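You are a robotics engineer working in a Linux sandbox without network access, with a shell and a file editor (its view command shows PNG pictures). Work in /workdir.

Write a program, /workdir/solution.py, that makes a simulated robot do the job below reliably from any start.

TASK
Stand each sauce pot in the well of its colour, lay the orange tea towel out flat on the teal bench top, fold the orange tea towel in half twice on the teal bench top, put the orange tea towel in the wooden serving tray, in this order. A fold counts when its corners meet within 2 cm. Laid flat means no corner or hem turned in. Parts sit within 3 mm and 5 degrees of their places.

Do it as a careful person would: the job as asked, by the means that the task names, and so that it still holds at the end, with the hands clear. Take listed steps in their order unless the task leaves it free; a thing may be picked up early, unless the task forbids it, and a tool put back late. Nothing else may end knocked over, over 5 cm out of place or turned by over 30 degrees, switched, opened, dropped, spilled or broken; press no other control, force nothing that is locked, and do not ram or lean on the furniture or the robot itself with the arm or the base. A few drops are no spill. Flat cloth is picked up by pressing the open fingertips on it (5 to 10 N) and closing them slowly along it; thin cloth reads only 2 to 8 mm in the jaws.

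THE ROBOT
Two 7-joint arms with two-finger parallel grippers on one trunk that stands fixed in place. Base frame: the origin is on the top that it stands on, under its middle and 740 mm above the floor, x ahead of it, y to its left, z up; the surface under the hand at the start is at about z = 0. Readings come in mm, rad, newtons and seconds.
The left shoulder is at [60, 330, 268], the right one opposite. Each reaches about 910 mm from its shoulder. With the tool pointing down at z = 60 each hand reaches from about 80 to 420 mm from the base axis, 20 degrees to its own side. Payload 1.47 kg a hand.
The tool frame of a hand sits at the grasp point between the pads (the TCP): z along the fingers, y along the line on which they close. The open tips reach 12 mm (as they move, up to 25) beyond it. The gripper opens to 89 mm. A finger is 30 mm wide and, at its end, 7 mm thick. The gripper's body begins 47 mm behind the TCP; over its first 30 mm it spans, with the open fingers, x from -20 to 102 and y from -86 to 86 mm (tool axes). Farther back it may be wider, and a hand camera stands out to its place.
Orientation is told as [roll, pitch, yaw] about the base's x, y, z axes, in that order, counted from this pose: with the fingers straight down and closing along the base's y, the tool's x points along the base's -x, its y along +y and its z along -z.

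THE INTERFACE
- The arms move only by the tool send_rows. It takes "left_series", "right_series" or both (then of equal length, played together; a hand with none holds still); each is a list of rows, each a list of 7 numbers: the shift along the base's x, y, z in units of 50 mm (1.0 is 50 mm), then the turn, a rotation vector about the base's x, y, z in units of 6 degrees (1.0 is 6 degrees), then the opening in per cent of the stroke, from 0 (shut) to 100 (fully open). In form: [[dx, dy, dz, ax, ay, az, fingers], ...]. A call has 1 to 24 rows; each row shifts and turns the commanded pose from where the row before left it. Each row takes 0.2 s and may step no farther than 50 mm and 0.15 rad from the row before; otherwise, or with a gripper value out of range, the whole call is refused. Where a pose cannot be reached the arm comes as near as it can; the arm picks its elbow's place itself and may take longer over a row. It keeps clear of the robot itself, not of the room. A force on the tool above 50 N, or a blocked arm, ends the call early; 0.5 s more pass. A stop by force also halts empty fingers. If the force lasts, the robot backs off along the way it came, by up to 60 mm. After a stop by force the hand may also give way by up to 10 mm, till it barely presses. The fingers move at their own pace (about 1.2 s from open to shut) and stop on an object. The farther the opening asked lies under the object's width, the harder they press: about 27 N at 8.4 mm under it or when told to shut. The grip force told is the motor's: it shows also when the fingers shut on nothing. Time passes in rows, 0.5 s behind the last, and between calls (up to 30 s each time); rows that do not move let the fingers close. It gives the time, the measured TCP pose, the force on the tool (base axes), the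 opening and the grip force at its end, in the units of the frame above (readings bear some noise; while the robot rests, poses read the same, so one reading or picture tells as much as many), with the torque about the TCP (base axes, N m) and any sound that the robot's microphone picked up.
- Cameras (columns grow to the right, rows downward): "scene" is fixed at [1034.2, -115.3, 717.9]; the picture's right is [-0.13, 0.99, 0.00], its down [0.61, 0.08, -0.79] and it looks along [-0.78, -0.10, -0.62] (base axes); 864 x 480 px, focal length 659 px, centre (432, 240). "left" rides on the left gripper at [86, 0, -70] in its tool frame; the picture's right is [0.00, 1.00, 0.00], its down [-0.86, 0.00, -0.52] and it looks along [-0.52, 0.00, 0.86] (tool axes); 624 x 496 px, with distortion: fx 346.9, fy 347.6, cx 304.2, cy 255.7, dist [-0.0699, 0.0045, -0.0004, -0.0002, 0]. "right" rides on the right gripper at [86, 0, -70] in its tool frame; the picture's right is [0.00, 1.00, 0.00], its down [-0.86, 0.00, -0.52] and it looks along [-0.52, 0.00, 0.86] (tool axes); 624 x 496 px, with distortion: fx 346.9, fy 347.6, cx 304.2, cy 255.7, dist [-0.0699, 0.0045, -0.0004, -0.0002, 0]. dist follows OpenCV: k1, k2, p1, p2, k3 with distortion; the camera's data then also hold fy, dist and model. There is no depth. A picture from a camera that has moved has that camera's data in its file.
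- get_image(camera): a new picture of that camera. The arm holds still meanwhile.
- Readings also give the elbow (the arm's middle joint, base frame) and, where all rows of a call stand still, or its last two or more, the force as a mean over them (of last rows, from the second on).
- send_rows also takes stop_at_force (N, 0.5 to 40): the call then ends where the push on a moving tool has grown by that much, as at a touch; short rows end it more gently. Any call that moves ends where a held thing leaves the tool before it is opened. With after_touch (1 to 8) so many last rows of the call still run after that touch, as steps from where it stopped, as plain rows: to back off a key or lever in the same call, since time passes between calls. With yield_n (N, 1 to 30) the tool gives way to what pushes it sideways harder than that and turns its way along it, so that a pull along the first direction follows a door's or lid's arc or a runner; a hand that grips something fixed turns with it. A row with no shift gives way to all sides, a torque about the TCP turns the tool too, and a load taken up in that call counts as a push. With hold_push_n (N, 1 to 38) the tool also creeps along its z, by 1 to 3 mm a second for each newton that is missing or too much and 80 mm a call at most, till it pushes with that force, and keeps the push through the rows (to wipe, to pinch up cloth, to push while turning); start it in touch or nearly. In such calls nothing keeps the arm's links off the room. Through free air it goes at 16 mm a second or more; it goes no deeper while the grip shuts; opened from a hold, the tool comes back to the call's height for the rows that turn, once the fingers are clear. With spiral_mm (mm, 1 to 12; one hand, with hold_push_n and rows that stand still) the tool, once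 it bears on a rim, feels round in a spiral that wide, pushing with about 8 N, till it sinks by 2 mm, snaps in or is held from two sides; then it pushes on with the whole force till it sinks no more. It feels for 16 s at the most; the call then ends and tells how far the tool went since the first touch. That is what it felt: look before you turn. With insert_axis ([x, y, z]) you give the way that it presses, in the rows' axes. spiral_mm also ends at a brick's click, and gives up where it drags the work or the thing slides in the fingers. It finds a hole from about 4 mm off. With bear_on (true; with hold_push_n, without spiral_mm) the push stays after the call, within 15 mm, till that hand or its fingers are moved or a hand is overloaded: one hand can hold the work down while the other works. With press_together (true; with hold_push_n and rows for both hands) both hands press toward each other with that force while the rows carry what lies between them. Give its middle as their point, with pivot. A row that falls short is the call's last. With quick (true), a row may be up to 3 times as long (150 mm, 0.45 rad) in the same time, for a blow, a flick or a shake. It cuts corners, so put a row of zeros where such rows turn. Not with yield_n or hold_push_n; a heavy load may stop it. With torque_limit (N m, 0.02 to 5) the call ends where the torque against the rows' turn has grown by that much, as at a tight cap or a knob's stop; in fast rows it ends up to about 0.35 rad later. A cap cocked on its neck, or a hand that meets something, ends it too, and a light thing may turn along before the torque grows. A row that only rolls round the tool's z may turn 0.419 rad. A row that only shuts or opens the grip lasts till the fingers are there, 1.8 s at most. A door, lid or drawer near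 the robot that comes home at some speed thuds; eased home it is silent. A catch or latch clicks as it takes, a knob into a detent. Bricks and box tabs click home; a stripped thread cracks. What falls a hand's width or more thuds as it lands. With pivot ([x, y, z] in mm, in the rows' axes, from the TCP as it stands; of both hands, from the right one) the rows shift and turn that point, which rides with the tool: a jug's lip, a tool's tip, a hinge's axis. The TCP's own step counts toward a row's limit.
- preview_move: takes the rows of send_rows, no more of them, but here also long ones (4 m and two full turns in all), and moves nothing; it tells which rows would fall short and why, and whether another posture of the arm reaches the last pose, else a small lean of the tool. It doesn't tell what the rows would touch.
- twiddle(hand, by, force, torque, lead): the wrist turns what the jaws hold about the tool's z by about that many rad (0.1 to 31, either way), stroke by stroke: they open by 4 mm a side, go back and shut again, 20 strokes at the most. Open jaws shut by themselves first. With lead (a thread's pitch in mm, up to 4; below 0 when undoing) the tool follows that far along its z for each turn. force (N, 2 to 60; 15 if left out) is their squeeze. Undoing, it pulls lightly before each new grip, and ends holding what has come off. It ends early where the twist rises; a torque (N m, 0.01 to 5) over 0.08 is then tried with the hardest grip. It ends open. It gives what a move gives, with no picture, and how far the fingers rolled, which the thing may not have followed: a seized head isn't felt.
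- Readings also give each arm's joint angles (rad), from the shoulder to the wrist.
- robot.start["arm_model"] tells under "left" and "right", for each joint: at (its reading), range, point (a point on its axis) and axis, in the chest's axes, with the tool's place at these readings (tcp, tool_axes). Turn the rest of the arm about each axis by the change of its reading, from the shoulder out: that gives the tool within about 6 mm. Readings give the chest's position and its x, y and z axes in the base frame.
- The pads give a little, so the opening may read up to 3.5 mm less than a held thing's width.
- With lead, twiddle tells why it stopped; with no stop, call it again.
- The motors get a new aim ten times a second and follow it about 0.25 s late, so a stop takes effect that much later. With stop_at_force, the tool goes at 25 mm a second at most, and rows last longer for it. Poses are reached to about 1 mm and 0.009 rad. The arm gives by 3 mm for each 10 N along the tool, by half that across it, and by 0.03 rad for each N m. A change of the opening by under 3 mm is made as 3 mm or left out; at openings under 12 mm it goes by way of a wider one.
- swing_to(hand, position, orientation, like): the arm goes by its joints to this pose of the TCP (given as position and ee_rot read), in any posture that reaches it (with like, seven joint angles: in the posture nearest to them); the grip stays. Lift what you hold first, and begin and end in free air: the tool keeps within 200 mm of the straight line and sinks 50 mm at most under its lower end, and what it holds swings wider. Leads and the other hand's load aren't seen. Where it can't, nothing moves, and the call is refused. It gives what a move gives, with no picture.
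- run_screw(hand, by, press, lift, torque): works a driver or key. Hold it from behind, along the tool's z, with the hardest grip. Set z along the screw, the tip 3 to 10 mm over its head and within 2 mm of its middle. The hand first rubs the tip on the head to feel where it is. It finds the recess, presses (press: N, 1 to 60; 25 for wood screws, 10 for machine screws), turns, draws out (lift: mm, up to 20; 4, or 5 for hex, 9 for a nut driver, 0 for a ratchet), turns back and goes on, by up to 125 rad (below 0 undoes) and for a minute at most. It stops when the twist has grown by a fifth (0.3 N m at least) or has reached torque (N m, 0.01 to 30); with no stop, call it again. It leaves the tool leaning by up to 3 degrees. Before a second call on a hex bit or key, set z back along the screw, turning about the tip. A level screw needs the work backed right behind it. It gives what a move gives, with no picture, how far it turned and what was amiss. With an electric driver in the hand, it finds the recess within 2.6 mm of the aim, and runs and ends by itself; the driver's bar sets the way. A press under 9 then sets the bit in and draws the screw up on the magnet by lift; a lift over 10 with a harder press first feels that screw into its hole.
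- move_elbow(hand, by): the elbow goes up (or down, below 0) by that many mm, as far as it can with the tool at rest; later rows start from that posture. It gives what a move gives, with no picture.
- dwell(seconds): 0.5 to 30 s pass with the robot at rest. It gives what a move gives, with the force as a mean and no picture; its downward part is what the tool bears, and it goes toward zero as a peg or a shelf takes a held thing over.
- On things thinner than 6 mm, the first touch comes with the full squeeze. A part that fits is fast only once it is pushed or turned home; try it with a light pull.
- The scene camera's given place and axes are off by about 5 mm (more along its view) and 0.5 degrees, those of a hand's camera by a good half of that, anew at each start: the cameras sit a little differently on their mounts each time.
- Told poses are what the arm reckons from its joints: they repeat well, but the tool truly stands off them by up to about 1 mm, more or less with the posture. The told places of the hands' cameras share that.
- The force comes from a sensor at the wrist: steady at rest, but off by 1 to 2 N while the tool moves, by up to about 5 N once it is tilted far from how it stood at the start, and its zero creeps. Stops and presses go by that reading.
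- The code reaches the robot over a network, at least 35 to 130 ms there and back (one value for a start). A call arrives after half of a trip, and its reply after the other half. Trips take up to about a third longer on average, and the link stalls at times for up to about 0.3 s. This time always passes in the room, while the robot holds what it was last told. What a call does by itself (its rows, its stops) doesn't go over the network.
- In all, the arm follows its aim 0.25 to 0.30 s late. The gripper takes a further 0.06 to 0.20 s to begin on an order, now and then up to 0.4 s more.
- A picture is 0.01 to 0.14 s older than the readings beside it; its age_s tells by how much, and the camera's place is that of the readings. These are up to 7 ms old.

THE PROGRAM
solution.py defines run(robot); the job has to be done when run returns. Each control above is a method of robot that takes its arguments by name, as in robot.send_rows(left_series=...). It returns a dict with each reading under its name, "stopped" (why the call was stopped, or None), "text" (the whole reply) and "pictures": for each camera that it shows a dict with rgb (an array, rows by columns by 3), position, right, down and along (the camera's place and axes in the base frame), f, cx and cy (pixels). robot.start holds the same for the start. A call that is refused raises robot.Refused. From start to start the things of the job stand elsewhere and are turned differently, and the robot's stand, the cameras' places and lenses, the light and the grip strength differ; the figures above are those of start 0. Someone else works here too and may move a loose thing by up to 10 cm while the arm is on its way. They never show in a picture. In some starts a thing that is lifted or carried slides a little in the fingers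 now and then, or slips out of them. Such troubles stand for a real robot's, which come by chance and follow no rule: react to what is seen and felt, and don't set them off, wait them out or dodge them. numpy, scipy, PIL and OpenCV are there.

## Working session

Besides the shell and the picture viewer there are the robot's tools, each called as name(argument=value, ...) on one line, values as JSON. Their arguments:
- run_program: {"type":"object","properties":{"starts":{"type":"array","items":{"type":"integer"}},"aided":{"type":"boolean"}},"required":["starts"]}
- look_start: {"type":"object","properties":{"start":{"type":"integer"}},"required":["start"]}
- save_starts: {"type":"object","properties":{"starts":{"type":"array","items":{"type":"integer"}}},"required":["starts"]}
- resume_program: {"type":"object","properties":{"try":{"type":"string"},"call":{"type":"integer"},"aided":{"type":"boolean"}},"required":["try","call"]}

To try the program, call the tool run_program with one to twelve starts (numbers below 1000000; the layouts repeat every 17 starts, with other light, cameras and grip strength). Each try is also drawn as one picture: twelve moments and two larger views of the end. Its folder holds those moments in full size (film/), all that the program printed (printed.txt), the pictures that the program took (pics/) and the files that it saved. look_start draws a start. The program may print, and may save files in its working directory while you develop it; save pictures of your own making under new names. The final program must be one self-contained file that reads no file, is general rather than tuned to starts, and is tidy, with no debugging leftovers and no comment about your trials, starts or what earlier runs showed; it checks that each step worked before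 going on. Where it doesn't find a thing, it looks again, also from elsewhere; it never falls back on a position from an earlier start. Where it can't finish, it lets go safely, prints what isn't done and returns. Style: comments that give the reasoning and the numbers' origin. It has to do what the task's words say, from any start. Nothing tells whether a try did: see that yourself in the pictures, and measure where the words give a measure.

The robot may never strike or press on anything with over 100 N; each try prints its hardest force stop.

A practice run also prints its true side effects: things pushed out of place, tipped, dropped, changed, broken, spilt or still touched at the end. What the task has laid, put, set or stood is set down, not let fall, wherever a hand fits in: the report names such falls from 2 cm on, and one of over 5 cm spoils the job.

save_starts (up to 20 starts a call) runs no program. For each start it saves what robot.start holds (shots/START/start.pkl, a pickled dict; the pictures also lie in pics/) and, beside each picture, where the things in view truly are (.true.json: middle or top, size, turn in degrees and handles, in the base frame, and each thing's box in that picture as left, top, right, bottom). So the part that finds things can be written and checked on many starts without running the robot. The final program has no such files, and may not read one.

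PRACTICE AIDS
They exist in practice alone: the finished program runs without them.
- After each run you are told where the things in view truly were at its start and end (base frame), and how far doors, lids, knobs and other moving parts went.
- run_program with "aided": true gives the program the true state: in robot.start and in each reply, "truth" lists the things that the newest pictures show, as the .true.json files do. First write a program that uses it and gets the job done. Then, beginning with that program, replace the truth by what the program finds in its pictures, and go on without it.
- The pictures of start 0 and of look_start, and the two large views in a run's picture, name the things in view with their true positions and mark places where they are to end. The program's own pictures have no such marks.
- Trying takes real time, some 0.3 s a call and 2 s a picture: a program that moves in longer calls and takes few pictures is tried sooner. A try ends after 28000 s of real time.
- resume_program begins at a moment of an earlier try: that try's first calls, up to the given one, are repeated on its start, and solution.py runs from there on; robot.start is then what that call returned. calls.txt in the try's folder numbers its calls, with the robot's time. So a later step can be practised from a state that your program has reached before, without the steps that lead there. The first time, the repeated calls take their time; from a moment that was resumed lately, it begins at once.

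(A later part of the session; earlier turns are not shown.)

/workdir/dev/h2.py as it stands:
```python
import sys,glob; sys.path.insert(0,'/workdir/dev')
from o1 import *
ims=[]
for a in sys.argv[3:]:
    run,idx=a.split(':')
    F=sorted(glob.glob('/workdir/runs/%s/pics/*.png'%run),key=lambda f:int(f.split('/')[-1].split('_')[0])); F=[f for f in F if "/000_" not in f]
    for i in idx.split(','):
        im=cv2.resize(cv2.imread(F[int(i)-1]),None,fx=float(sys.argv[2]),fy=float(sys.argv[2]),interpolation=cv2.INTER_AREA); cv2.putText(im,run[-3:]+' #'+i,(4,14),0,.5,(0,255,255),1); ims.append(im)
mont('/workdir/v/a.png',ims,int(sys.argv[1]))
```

```bash
cd /workdir; python3 dev/h2.py 4 0.75 082_start125:137,141,143,147,149,153,155,159; cp v/a.png v/b.png; sed -n '/^STATE 0 799/,$p' runs/082_start129/log.txt | grep -E "pic|FLATTEN|drag" | cut -c1-120 | sed -n '22,70p'
```

```text
TIDY drag True [1.0,-0.07] 1.36 (51.4) 1081
  drag 36.4
  pic #82 right t 1101 (0.971 ([353,-375] 86.7 [398,284]) [378,261] [396,280] [3.1,2.6,3.2,30.2] 1) None
  pic #84 right t 1114 (0.972 ([332,-397] 85.2 [400,283]) [379,262] [397,278] [3.2,4.1,0.2,31.7] 1) None
TIDY drag True [1.0,-0.08] 21.7 (71.7) 1114
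  drag 26.7
  pic #86 right t 1134 (0.974 ([351,-400] 85.1 [398,285]) [380,265] [396,280] [4.4,3.9,3.5,31.7] 1) None
FLATTEN hem 1134
  pic #88 right t 1171 (0.702 ([439,-367] 90 [412,216]) [387,172] [399,214] [9.2,15.5,2.8,28.1] 0.605) None
  pic #89 right t 1178 (0.723 ([448,-368] 86.8 [401,219]) [384,197] [397,213] [9.2,1.5,3.6,28.6] 0.667) None
  pic #90 right t 1180 (0.721 ([448,-368] 86.8 [401,218]) [383,198] [397,214] [9.2,1.8,3.6,28.4] 0.667) None
FLATTEN hem 1180
  drag 35
  pic #92 right t 1220 (0.755 ([333,-377] 90 [405,219]) [394,210] [405,219] [2.2,3.1,2.1,11.4] 1) None
TIDY drag True [-1.0,0.0] 56.5 (90) 1220
  drag 10
  pic #94 right t 1238 (0.753 ([327,-378] 89.2 [405,219]) [395,212] [405,218] [3.3,3.1,1.2,14.0] 1) None
TIDY drag True [1.0,-0.01] 56.4 (100) 1238
  drag 30
  pic #96 right t 1257 (0.752 ([350,-379] 89.7 [405,217]) [395,212] [403,216] [2.3,3.8,1.0,11.6] 1) None
FLATTEN heap 1257
  pic #97 right t 1260 (0.559 ([349,-377] 89.4 [400,220]) [224,86] [399,218] [3.5,38.8,4.8,59.2] 0.553) None
  pic #98 left t 1293 (0.278 ([328,-434] 87 [305,139]) [206,29] [304,135] [14.6,27.0,12.7,18.0] 0.734) None
  pic #99 left t 1295 (0.223 ([326,-410] 84.2 [265,135]) [147,32] [263,135] [14.1,25.2,14.3,11.5] 0.76) None
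  pic #100 right t 1330 (0.432 ([468,-380] 62.5 [313,248]) [72.1,65.3] [311,240] [1.4,26.7,4.6,10.7] 0.798) None
FLATTEN next 1345
  drag 35
  pic #101 right t 1375 (0.586 ([286,-353] 115 [387,273]) [81.6,55.4] [382,270] [4.4,6.4,18.9,33.5] 1) None
FLATTEN hem 1375
  pic #103 right t 1409 (0.692 ([443,-371] 90.2 [398,210]) [376,180] [392,209] [10.0,13.0,1.1,8.8] 0.614) None
  pic #104 right t 1416 (0.712 ([443,-372] 90.1 [397,209]) [389,200] [393,209] [10.1,2.3,0.4,7.1] 0.673) None
FLATTEN hem 1416
  drag 35
  pic #106 right t 1459 (0.747 ([347,-372] 91.8 [402,220]) [393,209] [401,216] [2.5,2.9,7.3,10.4] 1) None
TIDY drag True [-1.0,-0.03] 58.3 (100) 1459
  drag 25
  pic #108 right t 1478 (0.749 ([333,-374] 90.3 [403,219]) [395,210] [402,214] [3.0,3.5,6.3,9.8] 1) None
TIDY drag True [1.0,0.01] 57.4 (100) 1478
  drag 35
  pic #110 right t 1497 (0.746 ([362,-377] 91.1 [402,218]) [392,210] [400,214] [2.1,5.6,6.7,6.4] 1) None
FLATTEN hem 1497
  drag 35
  pic #112 right t 1550 (0.762 ([334,-402] 72.7 [403,267]) [98,186] [396,264] [2.3,5.0,6.1,9.9] 0.987) None
FLATTEN hem 1550
  pic #114 right t 1588 (0.667 ([446,-363] 90 [405,202]) [372,169] [399,201] [11.2,19.8,1.3,6.3] 0.61) None
  pic #115 right t 1594 (0.693 ([446,-366] 90 [400,202]) [387,192] [398,202] [10.8,3.0,2.3,7.3] 0.671) None
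  pic #116 right t 1596 (0.694 ([446,-366] 90 [400,202]) [387,193] [399,202] [10.7,3.8,3.9,6.4] 0.672) None
FLATTEN hem 1596
  drag 35
```

View /workdir/v/b.png

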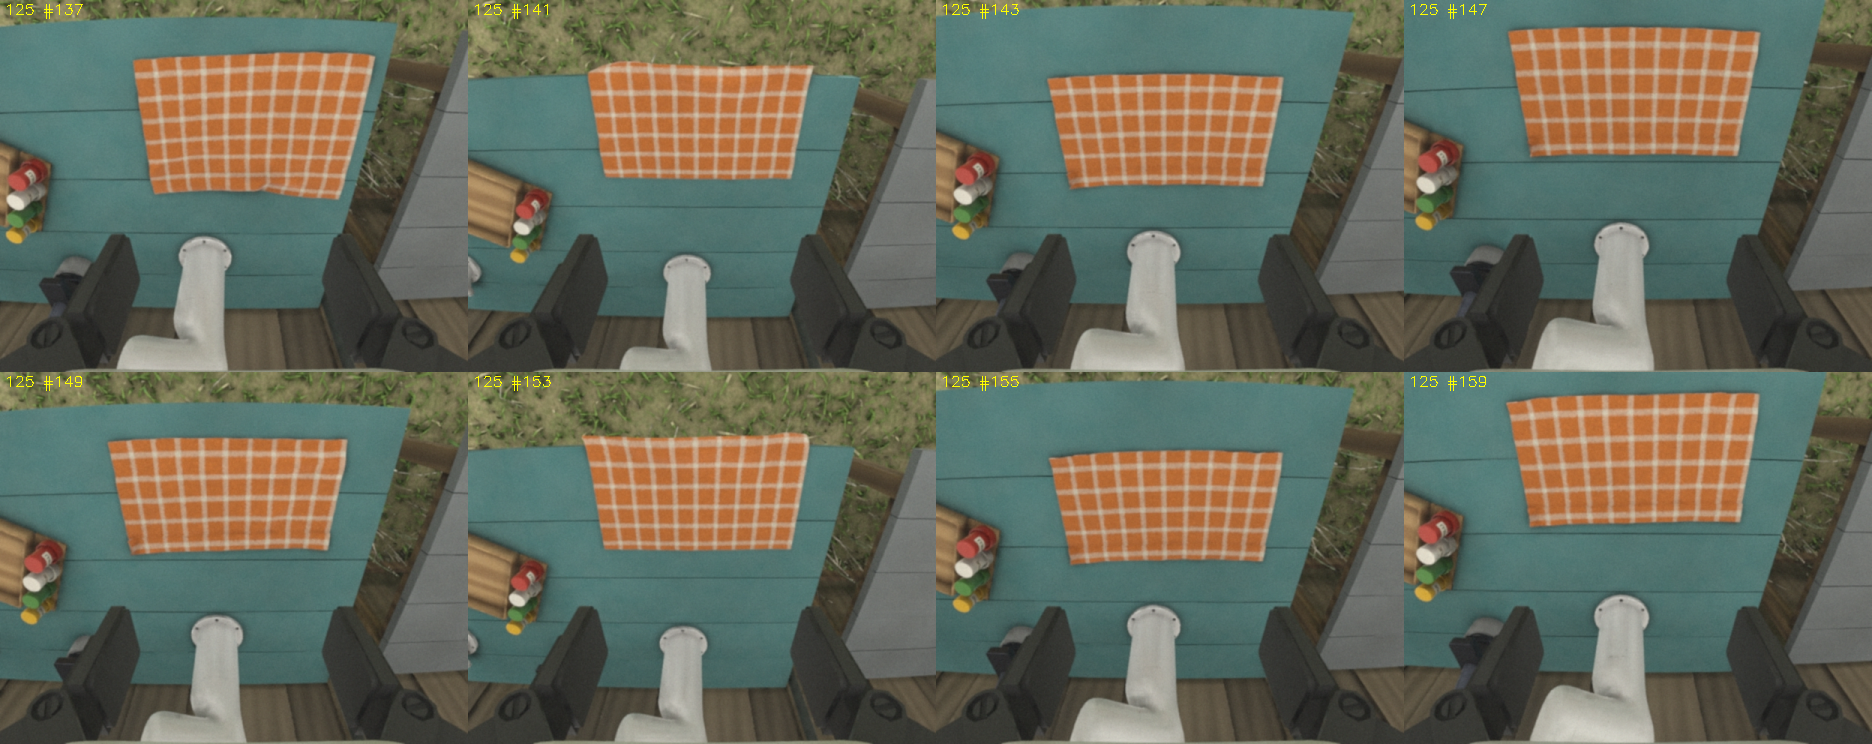

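```bash
cd /workdir; for d in runs/081_* runs/077_*; do echo $d $(grep -E "lifted|^  packet|^SPREAD [34]|^END" $d/log.txt | sed -E 's/\[\[.*//; s/\{.*//' | cut -c1-52 | tr '\n' '|'); done | cut -c1-520; echo; for s in 077_start85 077_start97 082_start134; do echo == $s; grep -E "^  pic|TIDY|^  drag|FLATTEN|^STATE [1-3]" runs/$s/log.txt | sed -E 's/\{\[\[.*\]\]/{/' | grep -B3 -A9 -m1 -E "TIDY drag True \[-1.0,-?0.0[0-9]*\] [5-9]\.[0-9]+ " | cut -c1-150; done
```

```text
runs/081_start104 lifted 12| lifted 12.9| lifted 5.3| packet [2.83,0.18] [10.3,-1.0] 6.21 0.902 0.891|SPREAD 3 (19) | packet [-19.5,-0.5] [22.0,-1.0] 3.61 0.901 0.888| packet [-16.0,-0.5] [20.0,-1.0] 5.01 0.897 0.889|SPREAD 4 (19) | packet [-13.8,-4.5] [12.5,-0.8] 14 0.927 0.901|END 674 |
runs/081_start105 lifted 5.9| packet [0.5,2.0] [6.0,1.0] 5.28 0.899 0.892|SPREAD 3 (14) | packet [-20.5,-2.5] [20.0,5.0] 4.26 0.884 0.911| packet [-17.7,-2.1] [22.2,1.5] 3.38 0.906 0.896|SPREAD 4 (15) | packet [-3.7,-9.5] [2.0,5.0] 7.78 0.877 0.866|END 628 |
runs/081_start106 lifted 6.8| packet [3.35,3.4] [0.05,2.78] 6.92 0.886 0.893|SPREAD 3 (8) | packet [-16.4,0.3] [18.1,3.3] 3.36 0.887 0.89| packet [-3.29,-1.0] [10.0,3.0] 13.7 0.902 0.905|SPREAD 4 (13) | packet [-9.9,-4.6] [3.98,-0.64] 5.5 0.918 0.902|END 717 |
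runs/081_start107 lifted 5.2| lifted 4.8| packet [4.6,1.77] [7.9,6.9] 7.3 0.902 0.883|SPREAD 3 (24) | packet [-17.5,3.5] [22.0,5.0] 3 0.898 0.886| packet [-10.0,2.0] [14.0,5.0] 3.03 0.892 0.892|
runs/081_start109 lifted 4.9| packet [3.5,0.41] [-2.2,12.7] 3.9 0.906 0.899|SPREAD 3 (12) | packet [-16.0,1.7] [10.0,7.0] 6.47 0.901 0.899|SPREAD 4 (9) | packet [-7.6,-3.0] [-3.2,7.1] 4.32 0.913 0.894|END 637 |
runs/081_start112 lifted 5.5| packet [3.68,3.45] [0.02,2.89] 8.12 0.887 0.896|SPREAD 3 (10) | packet [-19.8,-1.1] [22.1,3.4] 3.82 0.903 0.902|SPREAD 4 (19) | packet [-6.0,-8.5] [5.1,-1.9] 15.4 0.781 0.787|END 732 |
runs/081_start113
runs/081_start114 lifted 10.8| lifted 4| packet [2.6,5.7] [1.7,12.7] 9.12 0.859 0.876|SPREAD 3 (17) | packet [-22.0,5.0] [16.0,9.0] 8.66 0.877 0.89|SPREAD 4 (16) | packet [-6.5,-3.5] [-2.0,5.0] 11.1 0.9 0.892|END 819 |
runs/081_start115 lifted 6| packet [4.16,4.26] [15.8,7.5] 8.72 0.646 0.883|
runs/081_start116 lifted 4| packet [0.35,3.39] [5.8,12.9] 5.18 0.871 0.9|
runs/081_start117 lifted 6.1| packet [3.75,3.5] [-2.0,5.0] 4.24 0.893 0.896|SPREAD 3 (19) | packet [-2.23,0.28] [14.1,3.2] 7.51 0.897 0.907|SPREAD 4 (30) | packet [-8.2,-9.6] [5.6,4.0] 7.31 0.859 0.875|END 700 |
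runs/081_start118 SPREAD 4 (384) |
runs/077_start84 lifted 11.6| lifted 3.2| lifted 5.1|
runs/077_start85 lifted 4.8| packet [2.13,2.01] [4.97,4.02] 6.96 0.823 0.893|SPREAD 3 (17) | packet [-22.3,-1.5] [-13.5,3.5] 8.54 0.739 0.906| packet [-15.8,-1.0] [13.0,8.0] 6.59 0.732 0.897|SPREAD 4 (18) | packet [-5.3,1.7] [5.7,2.5] 6.11 0.845 0.911|END 860 |
runs/077_start86 lifted 4.4| packet [8.8,4.0] [12.8,-2.9] 12.2 0.816 0.804|SPREAD 3 (21) | packet [-19.1,3.5] [-11.0,-5.7] 3.79 0.892 0.913|SPREAD 4 (20) |
runs/077_start87 lifted 6.8| packet [6.1,3.5] [13.0,-0.0] 17.7 0.794 0.828| lifted 12.1| lifted 3.2|
runs/077_start88 lifted 4.5|
runs/077_start90
runs/077_start91 lifted 4| packet [0.82,2.0] [11.0,-1.9] 5.93 0.857 0.898|SPREAD 3 (22) | packet [-24.4,3.3] [-13.2,3.8] 5.38 0.755 0.909|SPREAD 4 (22) | packet [-1.07,0.14] [11.1,0.7] 8.73 0.844 0.919|END 642 |
runs/077_start93 lifted 5.5| packet [4.83,3.57] [7.1,-7.6] 3.12 0.913 0.918|SPREAD 3 (15) | packet [-16.1,0.5] [-15.0,-8.2] 5.73 0.857 0.92| packet [-13.0,-0.6] [-19.0,-8.0] 10.3 0.878 0.873|SPREAD 4 (13) | packet [11.2,14.0] [-8.7,-4.1] 11.3 0.915 0.91|END 1040 |
runs/077_start94 lifted 4.5| packet [6.5,3.5] [13.0,-2.0] 13.5 0.833 0.743|SPREAD 3 (24) | packet [-28.0,3.5] [-5.0,-8.0] 6.09 0.884 0.914| packet [-24.1,4.0] [-9.0,-8.0] 4.81 0.885 0.916|SPREAD 4 (24) | packet [13.9,9.7] [8.3,-8.9] 10.9 0.735 0.875|END 506 |
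runs/077_start96 lifted 3.1| packet [-1.57,1.58] [-7.7,3.7] 6.01 0.873 0.884|SPREAD 3 (29) | packet [-22.3,2.1] [9.0,-4.0] 7.09 0.903 0.899|SPREAD 4 (394) |
runs/077_start97
runs/077_start98 lifted 10.8| lifted 3.6| lifted 11.1| lifted 3.6| packet [0.51,3.65] [13.0,-0.0] 6.23 0.799 0.807|SPREAD 3 (27) | packet [-29.6,3.0] [-7.0,-6.0] 5.56 0.842 0.897| packet [-20.8,3.5] [-17.0,-4.1] 6.92 0.847 0.895|

== 077_start85
  pic #51 right t 559 (0.77 ([434,-387] 90 [399,230]) [387,219] [397,229] [4.2,14.9,3.0,2.9] 0.647) {9 [[334,-192,1],[330,-584,5],[562,-584,-49],[551,
FLATTEN hem 559
  pic #53 right t 586 (0.721 ([437,-390] 90 [403,222]) [384,199] [391,220] [13.6,8.9,4.0,6.1] 0.631) {22 [[335,-189,1],[353,-574,3],[561,-595,-32],[55
TIDY drag True [-1.0,-0.0] 8.25 (58.3) 586
  drag 58.3
  pic #55 right t 605 (0.875 ([412,-391] 90 [400,273]) [378,241] [395,272] [7.4,11.8,5.6,0.9] 0.637) {18 [[279,-197,1],[305,-567,8],[546,-592,1],[552,
TIDY drag True [-1.0,-0.0] 20.5 (70.5) 605
  drag 60.5
  pic #57 right t 623 (0.966 ([380,-381] 93.6 [398,287]) [382,278] [394,280] [1.7,1.8,6.2,1.5] 1) {9 [[232,-195,1],[255,-571,7],[530,-572,1],[504,-178
TIDY drag False [-0.06,1.0] 3.93 () 623
TIDY drag False [0.06,-1.0] 3.93 (53.9) 623
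  drag 53.9
  pic #59 right t 642 (0.97 ([382,-420] 93.5 [404,281]) [393,273] [398,277] [0.5,1.4,6.3,2.0] 1) {9 [[236,-231,1],[259,-618,7],[533,-612,1],[505,-218,
== 077_start97
TIDY drag True [1.0,0.02] 33.8 (83.8) 1028
  drag 63.8
  pic #84 right t 1046 (0.824 ([373,-249] 91.3 [399,242]) [388,234] [393,239] [1.9,7.1,2.0,5.9] 0.887) {20 [[289,-444,10],[282,-74,18],[486,-49,3],[49
TIDY drag True [-1.0,-0.02] 6.34 (56.3) 1046
  drag 46.3
  pic #86 right t 1065 (0.826 ([336,-249] 92.1 [398,246]) [387,232] [394,241] [2.3,5.9,1.3,6.3] 0.862) {20 [[250,-445,9],[243,-76,18],[447,-49,4],[455
FLATTEN hem 1065
  pic #88 right t 1104 (0.766 ([394,-261] 90.4 [398,224]) [390,216] [393,223] [14.3,4.9,1.4,1.0] 0.677) {10 [[289,-458,6],[285,-69,1],[508,-72,-50],[5
FLATTEN hem 1104
  drag 5
  pic #91 right t 1150 (0.857 ([328,-257] 88.2 [396,269]) [375,228] [393,266] [3.7,4.5,8.4,2.9] 0.992) {23 [[197,-445,11],[204,-64,2],[466,-66,4],[427
TIDY drag True [-1.0,0.03] 30 (60) 1150
TIDY drag True [1.0,-0.03] 30 (80) 1150
== 082_start134
```

```bash
cd /workdir; cat dev/p2_room.py; grep -n "LOG\|TRUE\|DEBUG" dev/p1_see.py dev/p3_pots.py | cut -c1-200
```

```text
# ------------------------------------------------- keeping clear of the room

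# The fence stands about 205 mm behind the origin. Poses are chosen so that an upright
# elbow stays before the first x; no move is made that takes it past the second.
REAR_PLANNED, REAR_NEVER = -135.0, -180.0


def tip_length(gap):
    """How far the fingertips reach beyond the TCP. The fingers swing on 55 mm links:
    12 mm when open and at most 25, as the interface says."""
    return np.sqrt(55.0 ** 2 - (35.5 - (STROKE - gap) / 2) ** 2) - 30.0


def elbow_rear(x, sideways):
    """The rearmost x of the elbow's housing, which reaches 60 mm round the joint and
    120 mm along its axis; `sideways` is that axis' x."""
    return x - 60.0 - 60.0 * np.abs(sideways)


def hand_points(gap):
    """Points on the outside of the hand, in its tool frame."""
    tip, half = tip_length(gap), gap / 2
    blocks = [((-15, 0, 15), (half, half + 8), (tip, tip - 20)),       # pads
              ((-15, 15), (half + 20,), (tip - 42,)),                  # finger roots
              ((-20, 20), (half + 42,), (-47, -77)),                   # knuckles
              ((70, 86, 102), (0, 20), (-47, -90)),                    # camera
              ((-38, 38), (0, 55), (-80, -150)),                       # body
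              ((-70,), (20,), (-85, -130)),                            # box on its back
              ((-45, 45), (25,), (-200, -260)), ((0,), (50,), (-200, -260))]   # wrist
    points = np.array([p for block in blocks for p in itertools.product(*block)], float)
    return np.r_[points, points * [1, -1, 1]]


class Room(Arms):
    """The arms together with what is known of the bench and the things on it."""

    def __init__(self, robot):
        super().__init__(robot)
        self.bench, self.tray, self.heap = None, None, []
        self.pots = {}                                        # colour: (place, height of its foot)
        self.load = dict.fromkeys(HANDS, np.zeros((0, 3)))    # a held pot, in the tool frame

    def posts(self, without=()):
        """Upright cylinders to keep off, as rows of x, y, radius, bottom, top."""
        posts = [(0, 0, 52, 0, 60), (20, 0, 40, 55, 112), (-70, 0, 40, 55, 112),
                 (-15, 0, 28, 0, 900)]                        # the mast between the arms
        for x, y, _ in self.shoulder.values():
            posts += [(x, y, 64, 0, 14), (x, y, 48, 0, 200), (x, y, 78, 190, 330)]
        posts += [(*place, POT_RADIUS, 0, foot + POT_HEIGHT)
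                  for colour, (place, foot) in self.pots.items() if colour not in without]
        return np.array(posts + ([] if "towel" in without else self.heap), float)

    def room_at(self, points, without=()):
        """The least distance from the points to the posts and the tray."""
        posts, z = self.posts(without), points[:, 2:]
        aside = np.linalg.norm(points[:, None, :2] - posts[:, :2], axis=2) - posts[:, 2]
        room = np.max([aside, z - posts[:, 4], posts[:, 3] - z], axis=0).min()
        for shape, top in ((self.tray.footprint, RIM_Z), (self.tray.box, WALL_Z)) if self.tray else ():
            room = min(room, np.maximum(-depth_in(shape, points), z[:, 0] - top).min())
        return float(room)

    def clearance(self, pose, gap, without=()):
        return self.room_at(pose.p + hand_points(gap) @ pose.axes.T, without)

    def room_in_tray(self, pose, gap):
        """The hand's clearance, where its fingers may reach into the tray."""
        points = pose.p + hand_points(gap) @ pose.axes.T
        return self.room_at(points[(depth_in(self.tray.box, points) < 10) | (points[:, 2] > WALL_Z + 4)])

    def wrist(self, hand, pose):
        """The wrist joint as seen from the shoulder. It lies 247 mm behind the TCP and
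        76 mm to the side, in the upright plane of the arm (arm_model)."""
        along = pose.axes[:, 2]
        flange = pose.p - 247.0 * along - self.shoulder[hand]
        return flange + 76.0 * unit(np.cross(np.cross(UP, flange), along))

    def stretch(self, hand, pose):
        return float(np.linalg.norm(self.wrist(hand, pose)))

    def rear(self, hand, pose):
        """How far back the elbow reaches when it stands over the line from shoulder to
        wrist; the upper arm is 298 mm long and the forearm 351 mm (arm_model)."""
        wrist = self.wrist(hand, pose)
        span, level = np.linalg.norm(wrist), np.linalg.norm(wrist[:2])
        opened = np.arccos(np.clip((298.0 ** 2 + span ** 2 - 351.0 ** 2) / (2 * 298.0 * span), -1, 1))
        out = 298.0 * np.cos(np.arctan2(wrist[2], level) + opened)
        return elbow_rear(self.shoulder[hand][0] + out * wrist[0] / level, wrist[1] / level)

    def in_reach(self, hand, pose, far=628.0):
        """The arm spans 134 to 648 mm. Folded up, or with its wrist over its own foot, it
        pushes its elbow back toward the fence. The robot keeps a wrist 180 mm from the
        other arm's shoulder."""
        wrist = self.wrist(hand, pose)
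        return (160 < np.linalg.norm(wrist) < far and wrist[:2] @ direction(self.bearing(hand, pose.p)) > 60
                and abs(self.twist(hand, pose)) < 155 and self.rear(hand, pose) > REAR_PLANNED
                and dist((pose.p - 200 * pose.axes[:, 2])[:2], self.shoulder[other(hand)][:2]) > 190)

    def route(self, hand, start, goal, z=0.0, near=190.0):
        """Way points on an arc round the hand's own shoulder, at the height z or more:
        a straight line might pass too near the arm's foot."""
        ends = [np.array([dist(p.p[:2], self.shoulder[hand][:2]), self.bearing(hand, p.p),
                          self.twist(hand, p), max(p.p[2], z), *p.lean]) for p in (start, goal)]
        legs = max(1 if near < 200 else 2, int(np.ceil(abs(ends[1][1] - ends[0][1]) / 28.0)))
        way = []
        for k in range(legs + 1):
            radius, bearing, twist, height, *lean = ends[0] + (ends[1] - ends[0]) * k / legs
            radius = max(radius, near) if 0 < k < legs else radius
            place = self.shoulder[hand][:2] + radius * direction(bearing)
            way.append(Pose(at(place, height), bearing + 180 + twist, lean))
        return way[0 if start.p[2] < z - 3 else 1:] + ([goal] if goal.p[2] < z else [])

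    def along(self, hand, start, way):
        """Poses every 30 mm or 15 degrees along the way points."""
        poses = []
        for a, b in zip([start] + way, way):
            a, b = self.unwound(hand, a), self.unwound(hand, b)
            count = int(max(dist(a.p, b.p) / 30, abs(a.yaw - b.yaw) / 15)) + 2
            poses += [a.toward(b, s) for s in np.linspace(0, 1, count)[1:]]
        return poses

    def clear_route(self, hand, start, goal, gap, load, without=()):
        """The lowest route on which the hand, and the tool-frame points of its `load`,
        keep 12 mm off everything, or as much as they have at its ends; else None."""
        points = np.r_[hand_points(gap), load]

        def room(pose):
            return self.room_at(pose.p + points @ pose.axes.T, without)

        need = min(12.0, room(start) - 1, room(goal) - 1)
        back = min(REAR_PLANNED, self.rear(hand, start), self.rear(hand, goal)) - 12

        def clear(first, way):
            return all(room(p) > need and self.rear(hand, p) > back for p in self.along(hand, first, way))

        def arc(first, last):
            shapes = itertools.product((0.0, 115.0, 150.0, 190.0, 260.0, 330.0), (190.0, 280.0, 380.0))
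            ways = (self.route(hand, first, last, z, near) for z, near in shapes)
            return next((way for way in ways if clear(first, way)), None)

        def way_out(pose):
            """Between the mast and an arm's foot no arc may fit; a straight line leads out forward."""
            changes = itertools.product((160, 80), (0, 70, -70), (110, 40), (0, 40, -40), (0.0, 0.5, 1.0))
            exits = (Pose(pose.p + shift, pose.yaw + turn, part * pose.lean) for *shift, turn, part in changes)
            return next((p for p in exits if self.in_reach(hand, p) and clear(pose, [p])), pose) if pose.p[0] < 150 else pose

        way = arc(start, goal)
        if way is None and min(start.p[0], goal.p[0]) < 150:
            first, last = way_out(start), way_out(goal)
            way = arc(first, last)
            way = way and [first] + way + [goal]
        return way

    def foresee(self, hand, joints, poses):
        """For the arm following the poses from these joints: how far back its elbow
        reaches at each, and a cost that is under 1.5 where the elbow stays upright, off
        the fence and every joint off its stop."""
        chain = self.chain[hand]
        track = chain.follow(joints, poses)
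        points, axes = (np.array(part) for part in zip(*(chain.state(q)[:2] for q in track)))
        rear = elbow_rear(points[:, 3, 0], axes[:, 3, 0])
        elbow, wrist = (points[:, k, :2] - points[0, 0, :2] for k in (3, 5))
        aside = (elbow * left_of(wrist)).sum(axis=1) / np.linalg.norm(wrist, axis=1)
        spare = np.minimum(track - chain.range[:, 0], chain.range[:, 1] - track).min(axis=1)
        cost = ((np.maximum(REAR_PLANNED - rear, 0) / 15) ** 2 + (aside / 100) ** 2
                + (track[:, 2] / 1.2) ** 2 + (np.maximum(0.15 - spare, 0) / 0.06) ** 2)
        return rear, float(cost.max())

    def prepare(self, hand, way):
        """Where the hand is in free air, swivels the elbow to the posture from which the
        arm follows the way best. Returns the cost that is left."""
        here = self.pose(hand)
        poses = self.along(hand, here, way)
        body = here.p + np.r_[hand_points(self.gap[hand]), self.load[hand]] @ here.axes.T
        room = min(self.room_at(body), body[:, 2].min(), 50.0)
        for _ in range(3):
            cost = self.foresee(hand, self.joints(hand), poses)[1]
            if cost < 1.5 or room < 20:
                break
            options = [(self.foresee(hand, q, poses)[1], q) for q in self.chain[hand].swivels(self.joints(hand), room / 2)]
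            least, like = min(options, key=lambda o: o[0], default=(cost, None))
            if least > cost - 0.6 or not self.swing(hand, here, like):
                break
            LOG("   swivel", hand, cost, least, self.off(hand, here))
            cost = least
        return cost

    def move(self, paths, step=48.0, **options):
        for hand, path in paths.items():
            poses = self.along(hand, self.pose(hand), [path] if isinstance(path, Pose) else list(path))
            rear = self.foresee(hand, self.joints(hand), poses)[0]
            if rear.min() < min(REAR_NEVER, rear[0] - 3):
                LOG("   FENCE", hand, rear[0], rear.min(), poses[0].p, poses[-1].p)
                return "the elbow would meet the fence"
        return super().move(paths, step, **options)

    def travel(self, hand, goal, step=48.0, without=()):
        """Takes the hand to the goal if there is a way; tells whether it got there. A way
        that no one posture serves is taken leg by leg."""
        if self.off(hand, goal) < 2:
            return True
        way = self.clear_route(hand, self.pose(hand), goal, self.gap[hand], self.load[hand], without)
        if way is None:
            return False
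        legs = [way] if self.prepare(hand, way) < 2.5 else [[pose] for pose in way]
        for leg in legs:
            if len(legs) > 1:
                self.prepare(hand, leg)
            if not self.reaches({hand: leg}) or self.move({hand: leg}, step):
                return False
        return self.off(hand, goal) < 8

    def rest_pose(self, hand):
        """High up on the hand's own side, out of the other hand's way and view."""
        bearing = 48.0 * np.sign(self.shoulder[hand][1])
        return Pose(at(self.shoulder[hand][:2] + 400 * direction(bearing), 380), bearing + 180)

    def rise(self, hand):
        """Takes the hand up and nearer to upright, as far as the arm can; tells whether it moved."""
        here, gap = self.pose(hand), self.gap[hand]
        outward = at(direction(self.bearing(hand, here.p)), 0)
        need = min(self.clearance(here, gap, ("towel",)) - 1, 10.0)
        for up, out, part in itertools.product((120, 50), (0, -50, 50), (1.0, 0.5, 0.0)):
            pose = Pose(here.p + up * UP + out * outward, here.yaw, part * here.lean)
            if (all(self.clearance(p, gap, ("towel",)) > need for p in self.along(hand, here, [pose]))
                    and self.stretch(hand, pose) < 640 and self.reaches({hand: pose}) and not self.move({hand: pose})):
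                return True
        return False

    def park(self, hand):
        """Where there is no route the hand rises first. It swings by the joints only from
        high up, since a swing may sink by 50 mm and stray by 200."""
        goal = self.rest_pose(hand)
        for _ in range(5):
            if (self.off(hand, goal) < 15 or self.travel(hand, goal)
                    or self.pose(hand).p[2] > 220 and self.swing(hand, goal) or not self.rise(hand)):
                return

    def viewpoint(self, hand, target, distance, twist, lean=0.0):
        """A pose whose camera has the target at that distance, 18 degrees off the
        fingers' direction: in the upper part of the picture, clear of the fingers."""
        pose = Pose(np.zeros(3), self.bearing(hand, target) + 180 + twist, (lean, 0))
        sight = np.array([86.0, 0, -70]) + distance * np.array([-0.31, 0, 0.95])
        return pose.to(target - pose.axes @ sight)

    def look_at(self, hand, target, distance, twists=(0, 50, -50, 100, -100), leans=(0, 20, -20, -40)):
        """A picture of the target from the first viewpoint that the hand can take."""
        self.park(other(hand))
        self.gap[hand] = STROKE
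        for lean, twist in itertools.product(leans, twists):
            pose = self.viewpoint(hand, target, distance, twist, lean)
            if (self.in_reach(hand, pose) and self.clearance(pose, self.gap[hand]) > 10
                    and self.travel(hand, pose)):
                return self.look(hand)
        return None

    def nearer_hand(self, place):
        return min(HANDS, key=lambda h: dist(place[:2], self.shoulder[h][:2]))


def other(hand):
    return HANDS[1 - HANDS.index(hand)]
dev/p1_see.py:250:    LOG("shape", colour, stands.fun, lies.fun, lies.x, seam(view, at(lies.x, z), at(direction(lies.x[2]), 0)), seam(view, at(lies.x, z), -at(direction(lies.x[2]), 0)))
dev/p3_pots.py:71:        LOG("survey", self.now["time"], self.bench, tray and (tray.middle, tray.yaw), self.heap, list(self.pots.items()))
dev/p3_pots.py:119:                LOG("inspect", colour, hand, old, shape, TRUE(self, colour), self.now["time"])
dev/p3_pots.py:147:        LOG("mount wells", hand, len(seen), mount, misfit)
dev/p3_pots.py:166:        LOG("mount pot", hand, len(seen), mount, misfit)
dev/p3_pots.py:358:            LOG("take", colour, hand, score, place, old, TRUE(self, colour))
dev/p3_pots.py:376:        LOG("raise", colour, hand, take.p, take.yaw, take.lean[0], put.p, put.yaw, put.lean[0], gap, self.now["time"])
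dev/p3_pots.py:403:        LOG("lowered", self.pose(hand).p - goal.p, self.force(hand), bool(self.now["stopped"]))
dev/p3_pots.py:450:            LOG("no hover")
dev/p3_pots.py:456:        LOG("rim", colour, rim - well, score, rim_votes(view, rim[None])[0], "drop", drop, pads - (0, 0, 16), TRUE(self, colour))
dev/p3_pots.py:483:                LOG("spiral", high, self.now["text"][:200])
dev/p3_pots.py:504:        LOG("plan" if plan else "relay", colour, hand, take.p, take.yaw, take.lean[0], put.p, put.yaw, self.now["time"])
dev/p3_pots.py:520:            LOG("check", [(score, place is not None and place - self.wells[c]) for c, (score, place) in found.items()])
```

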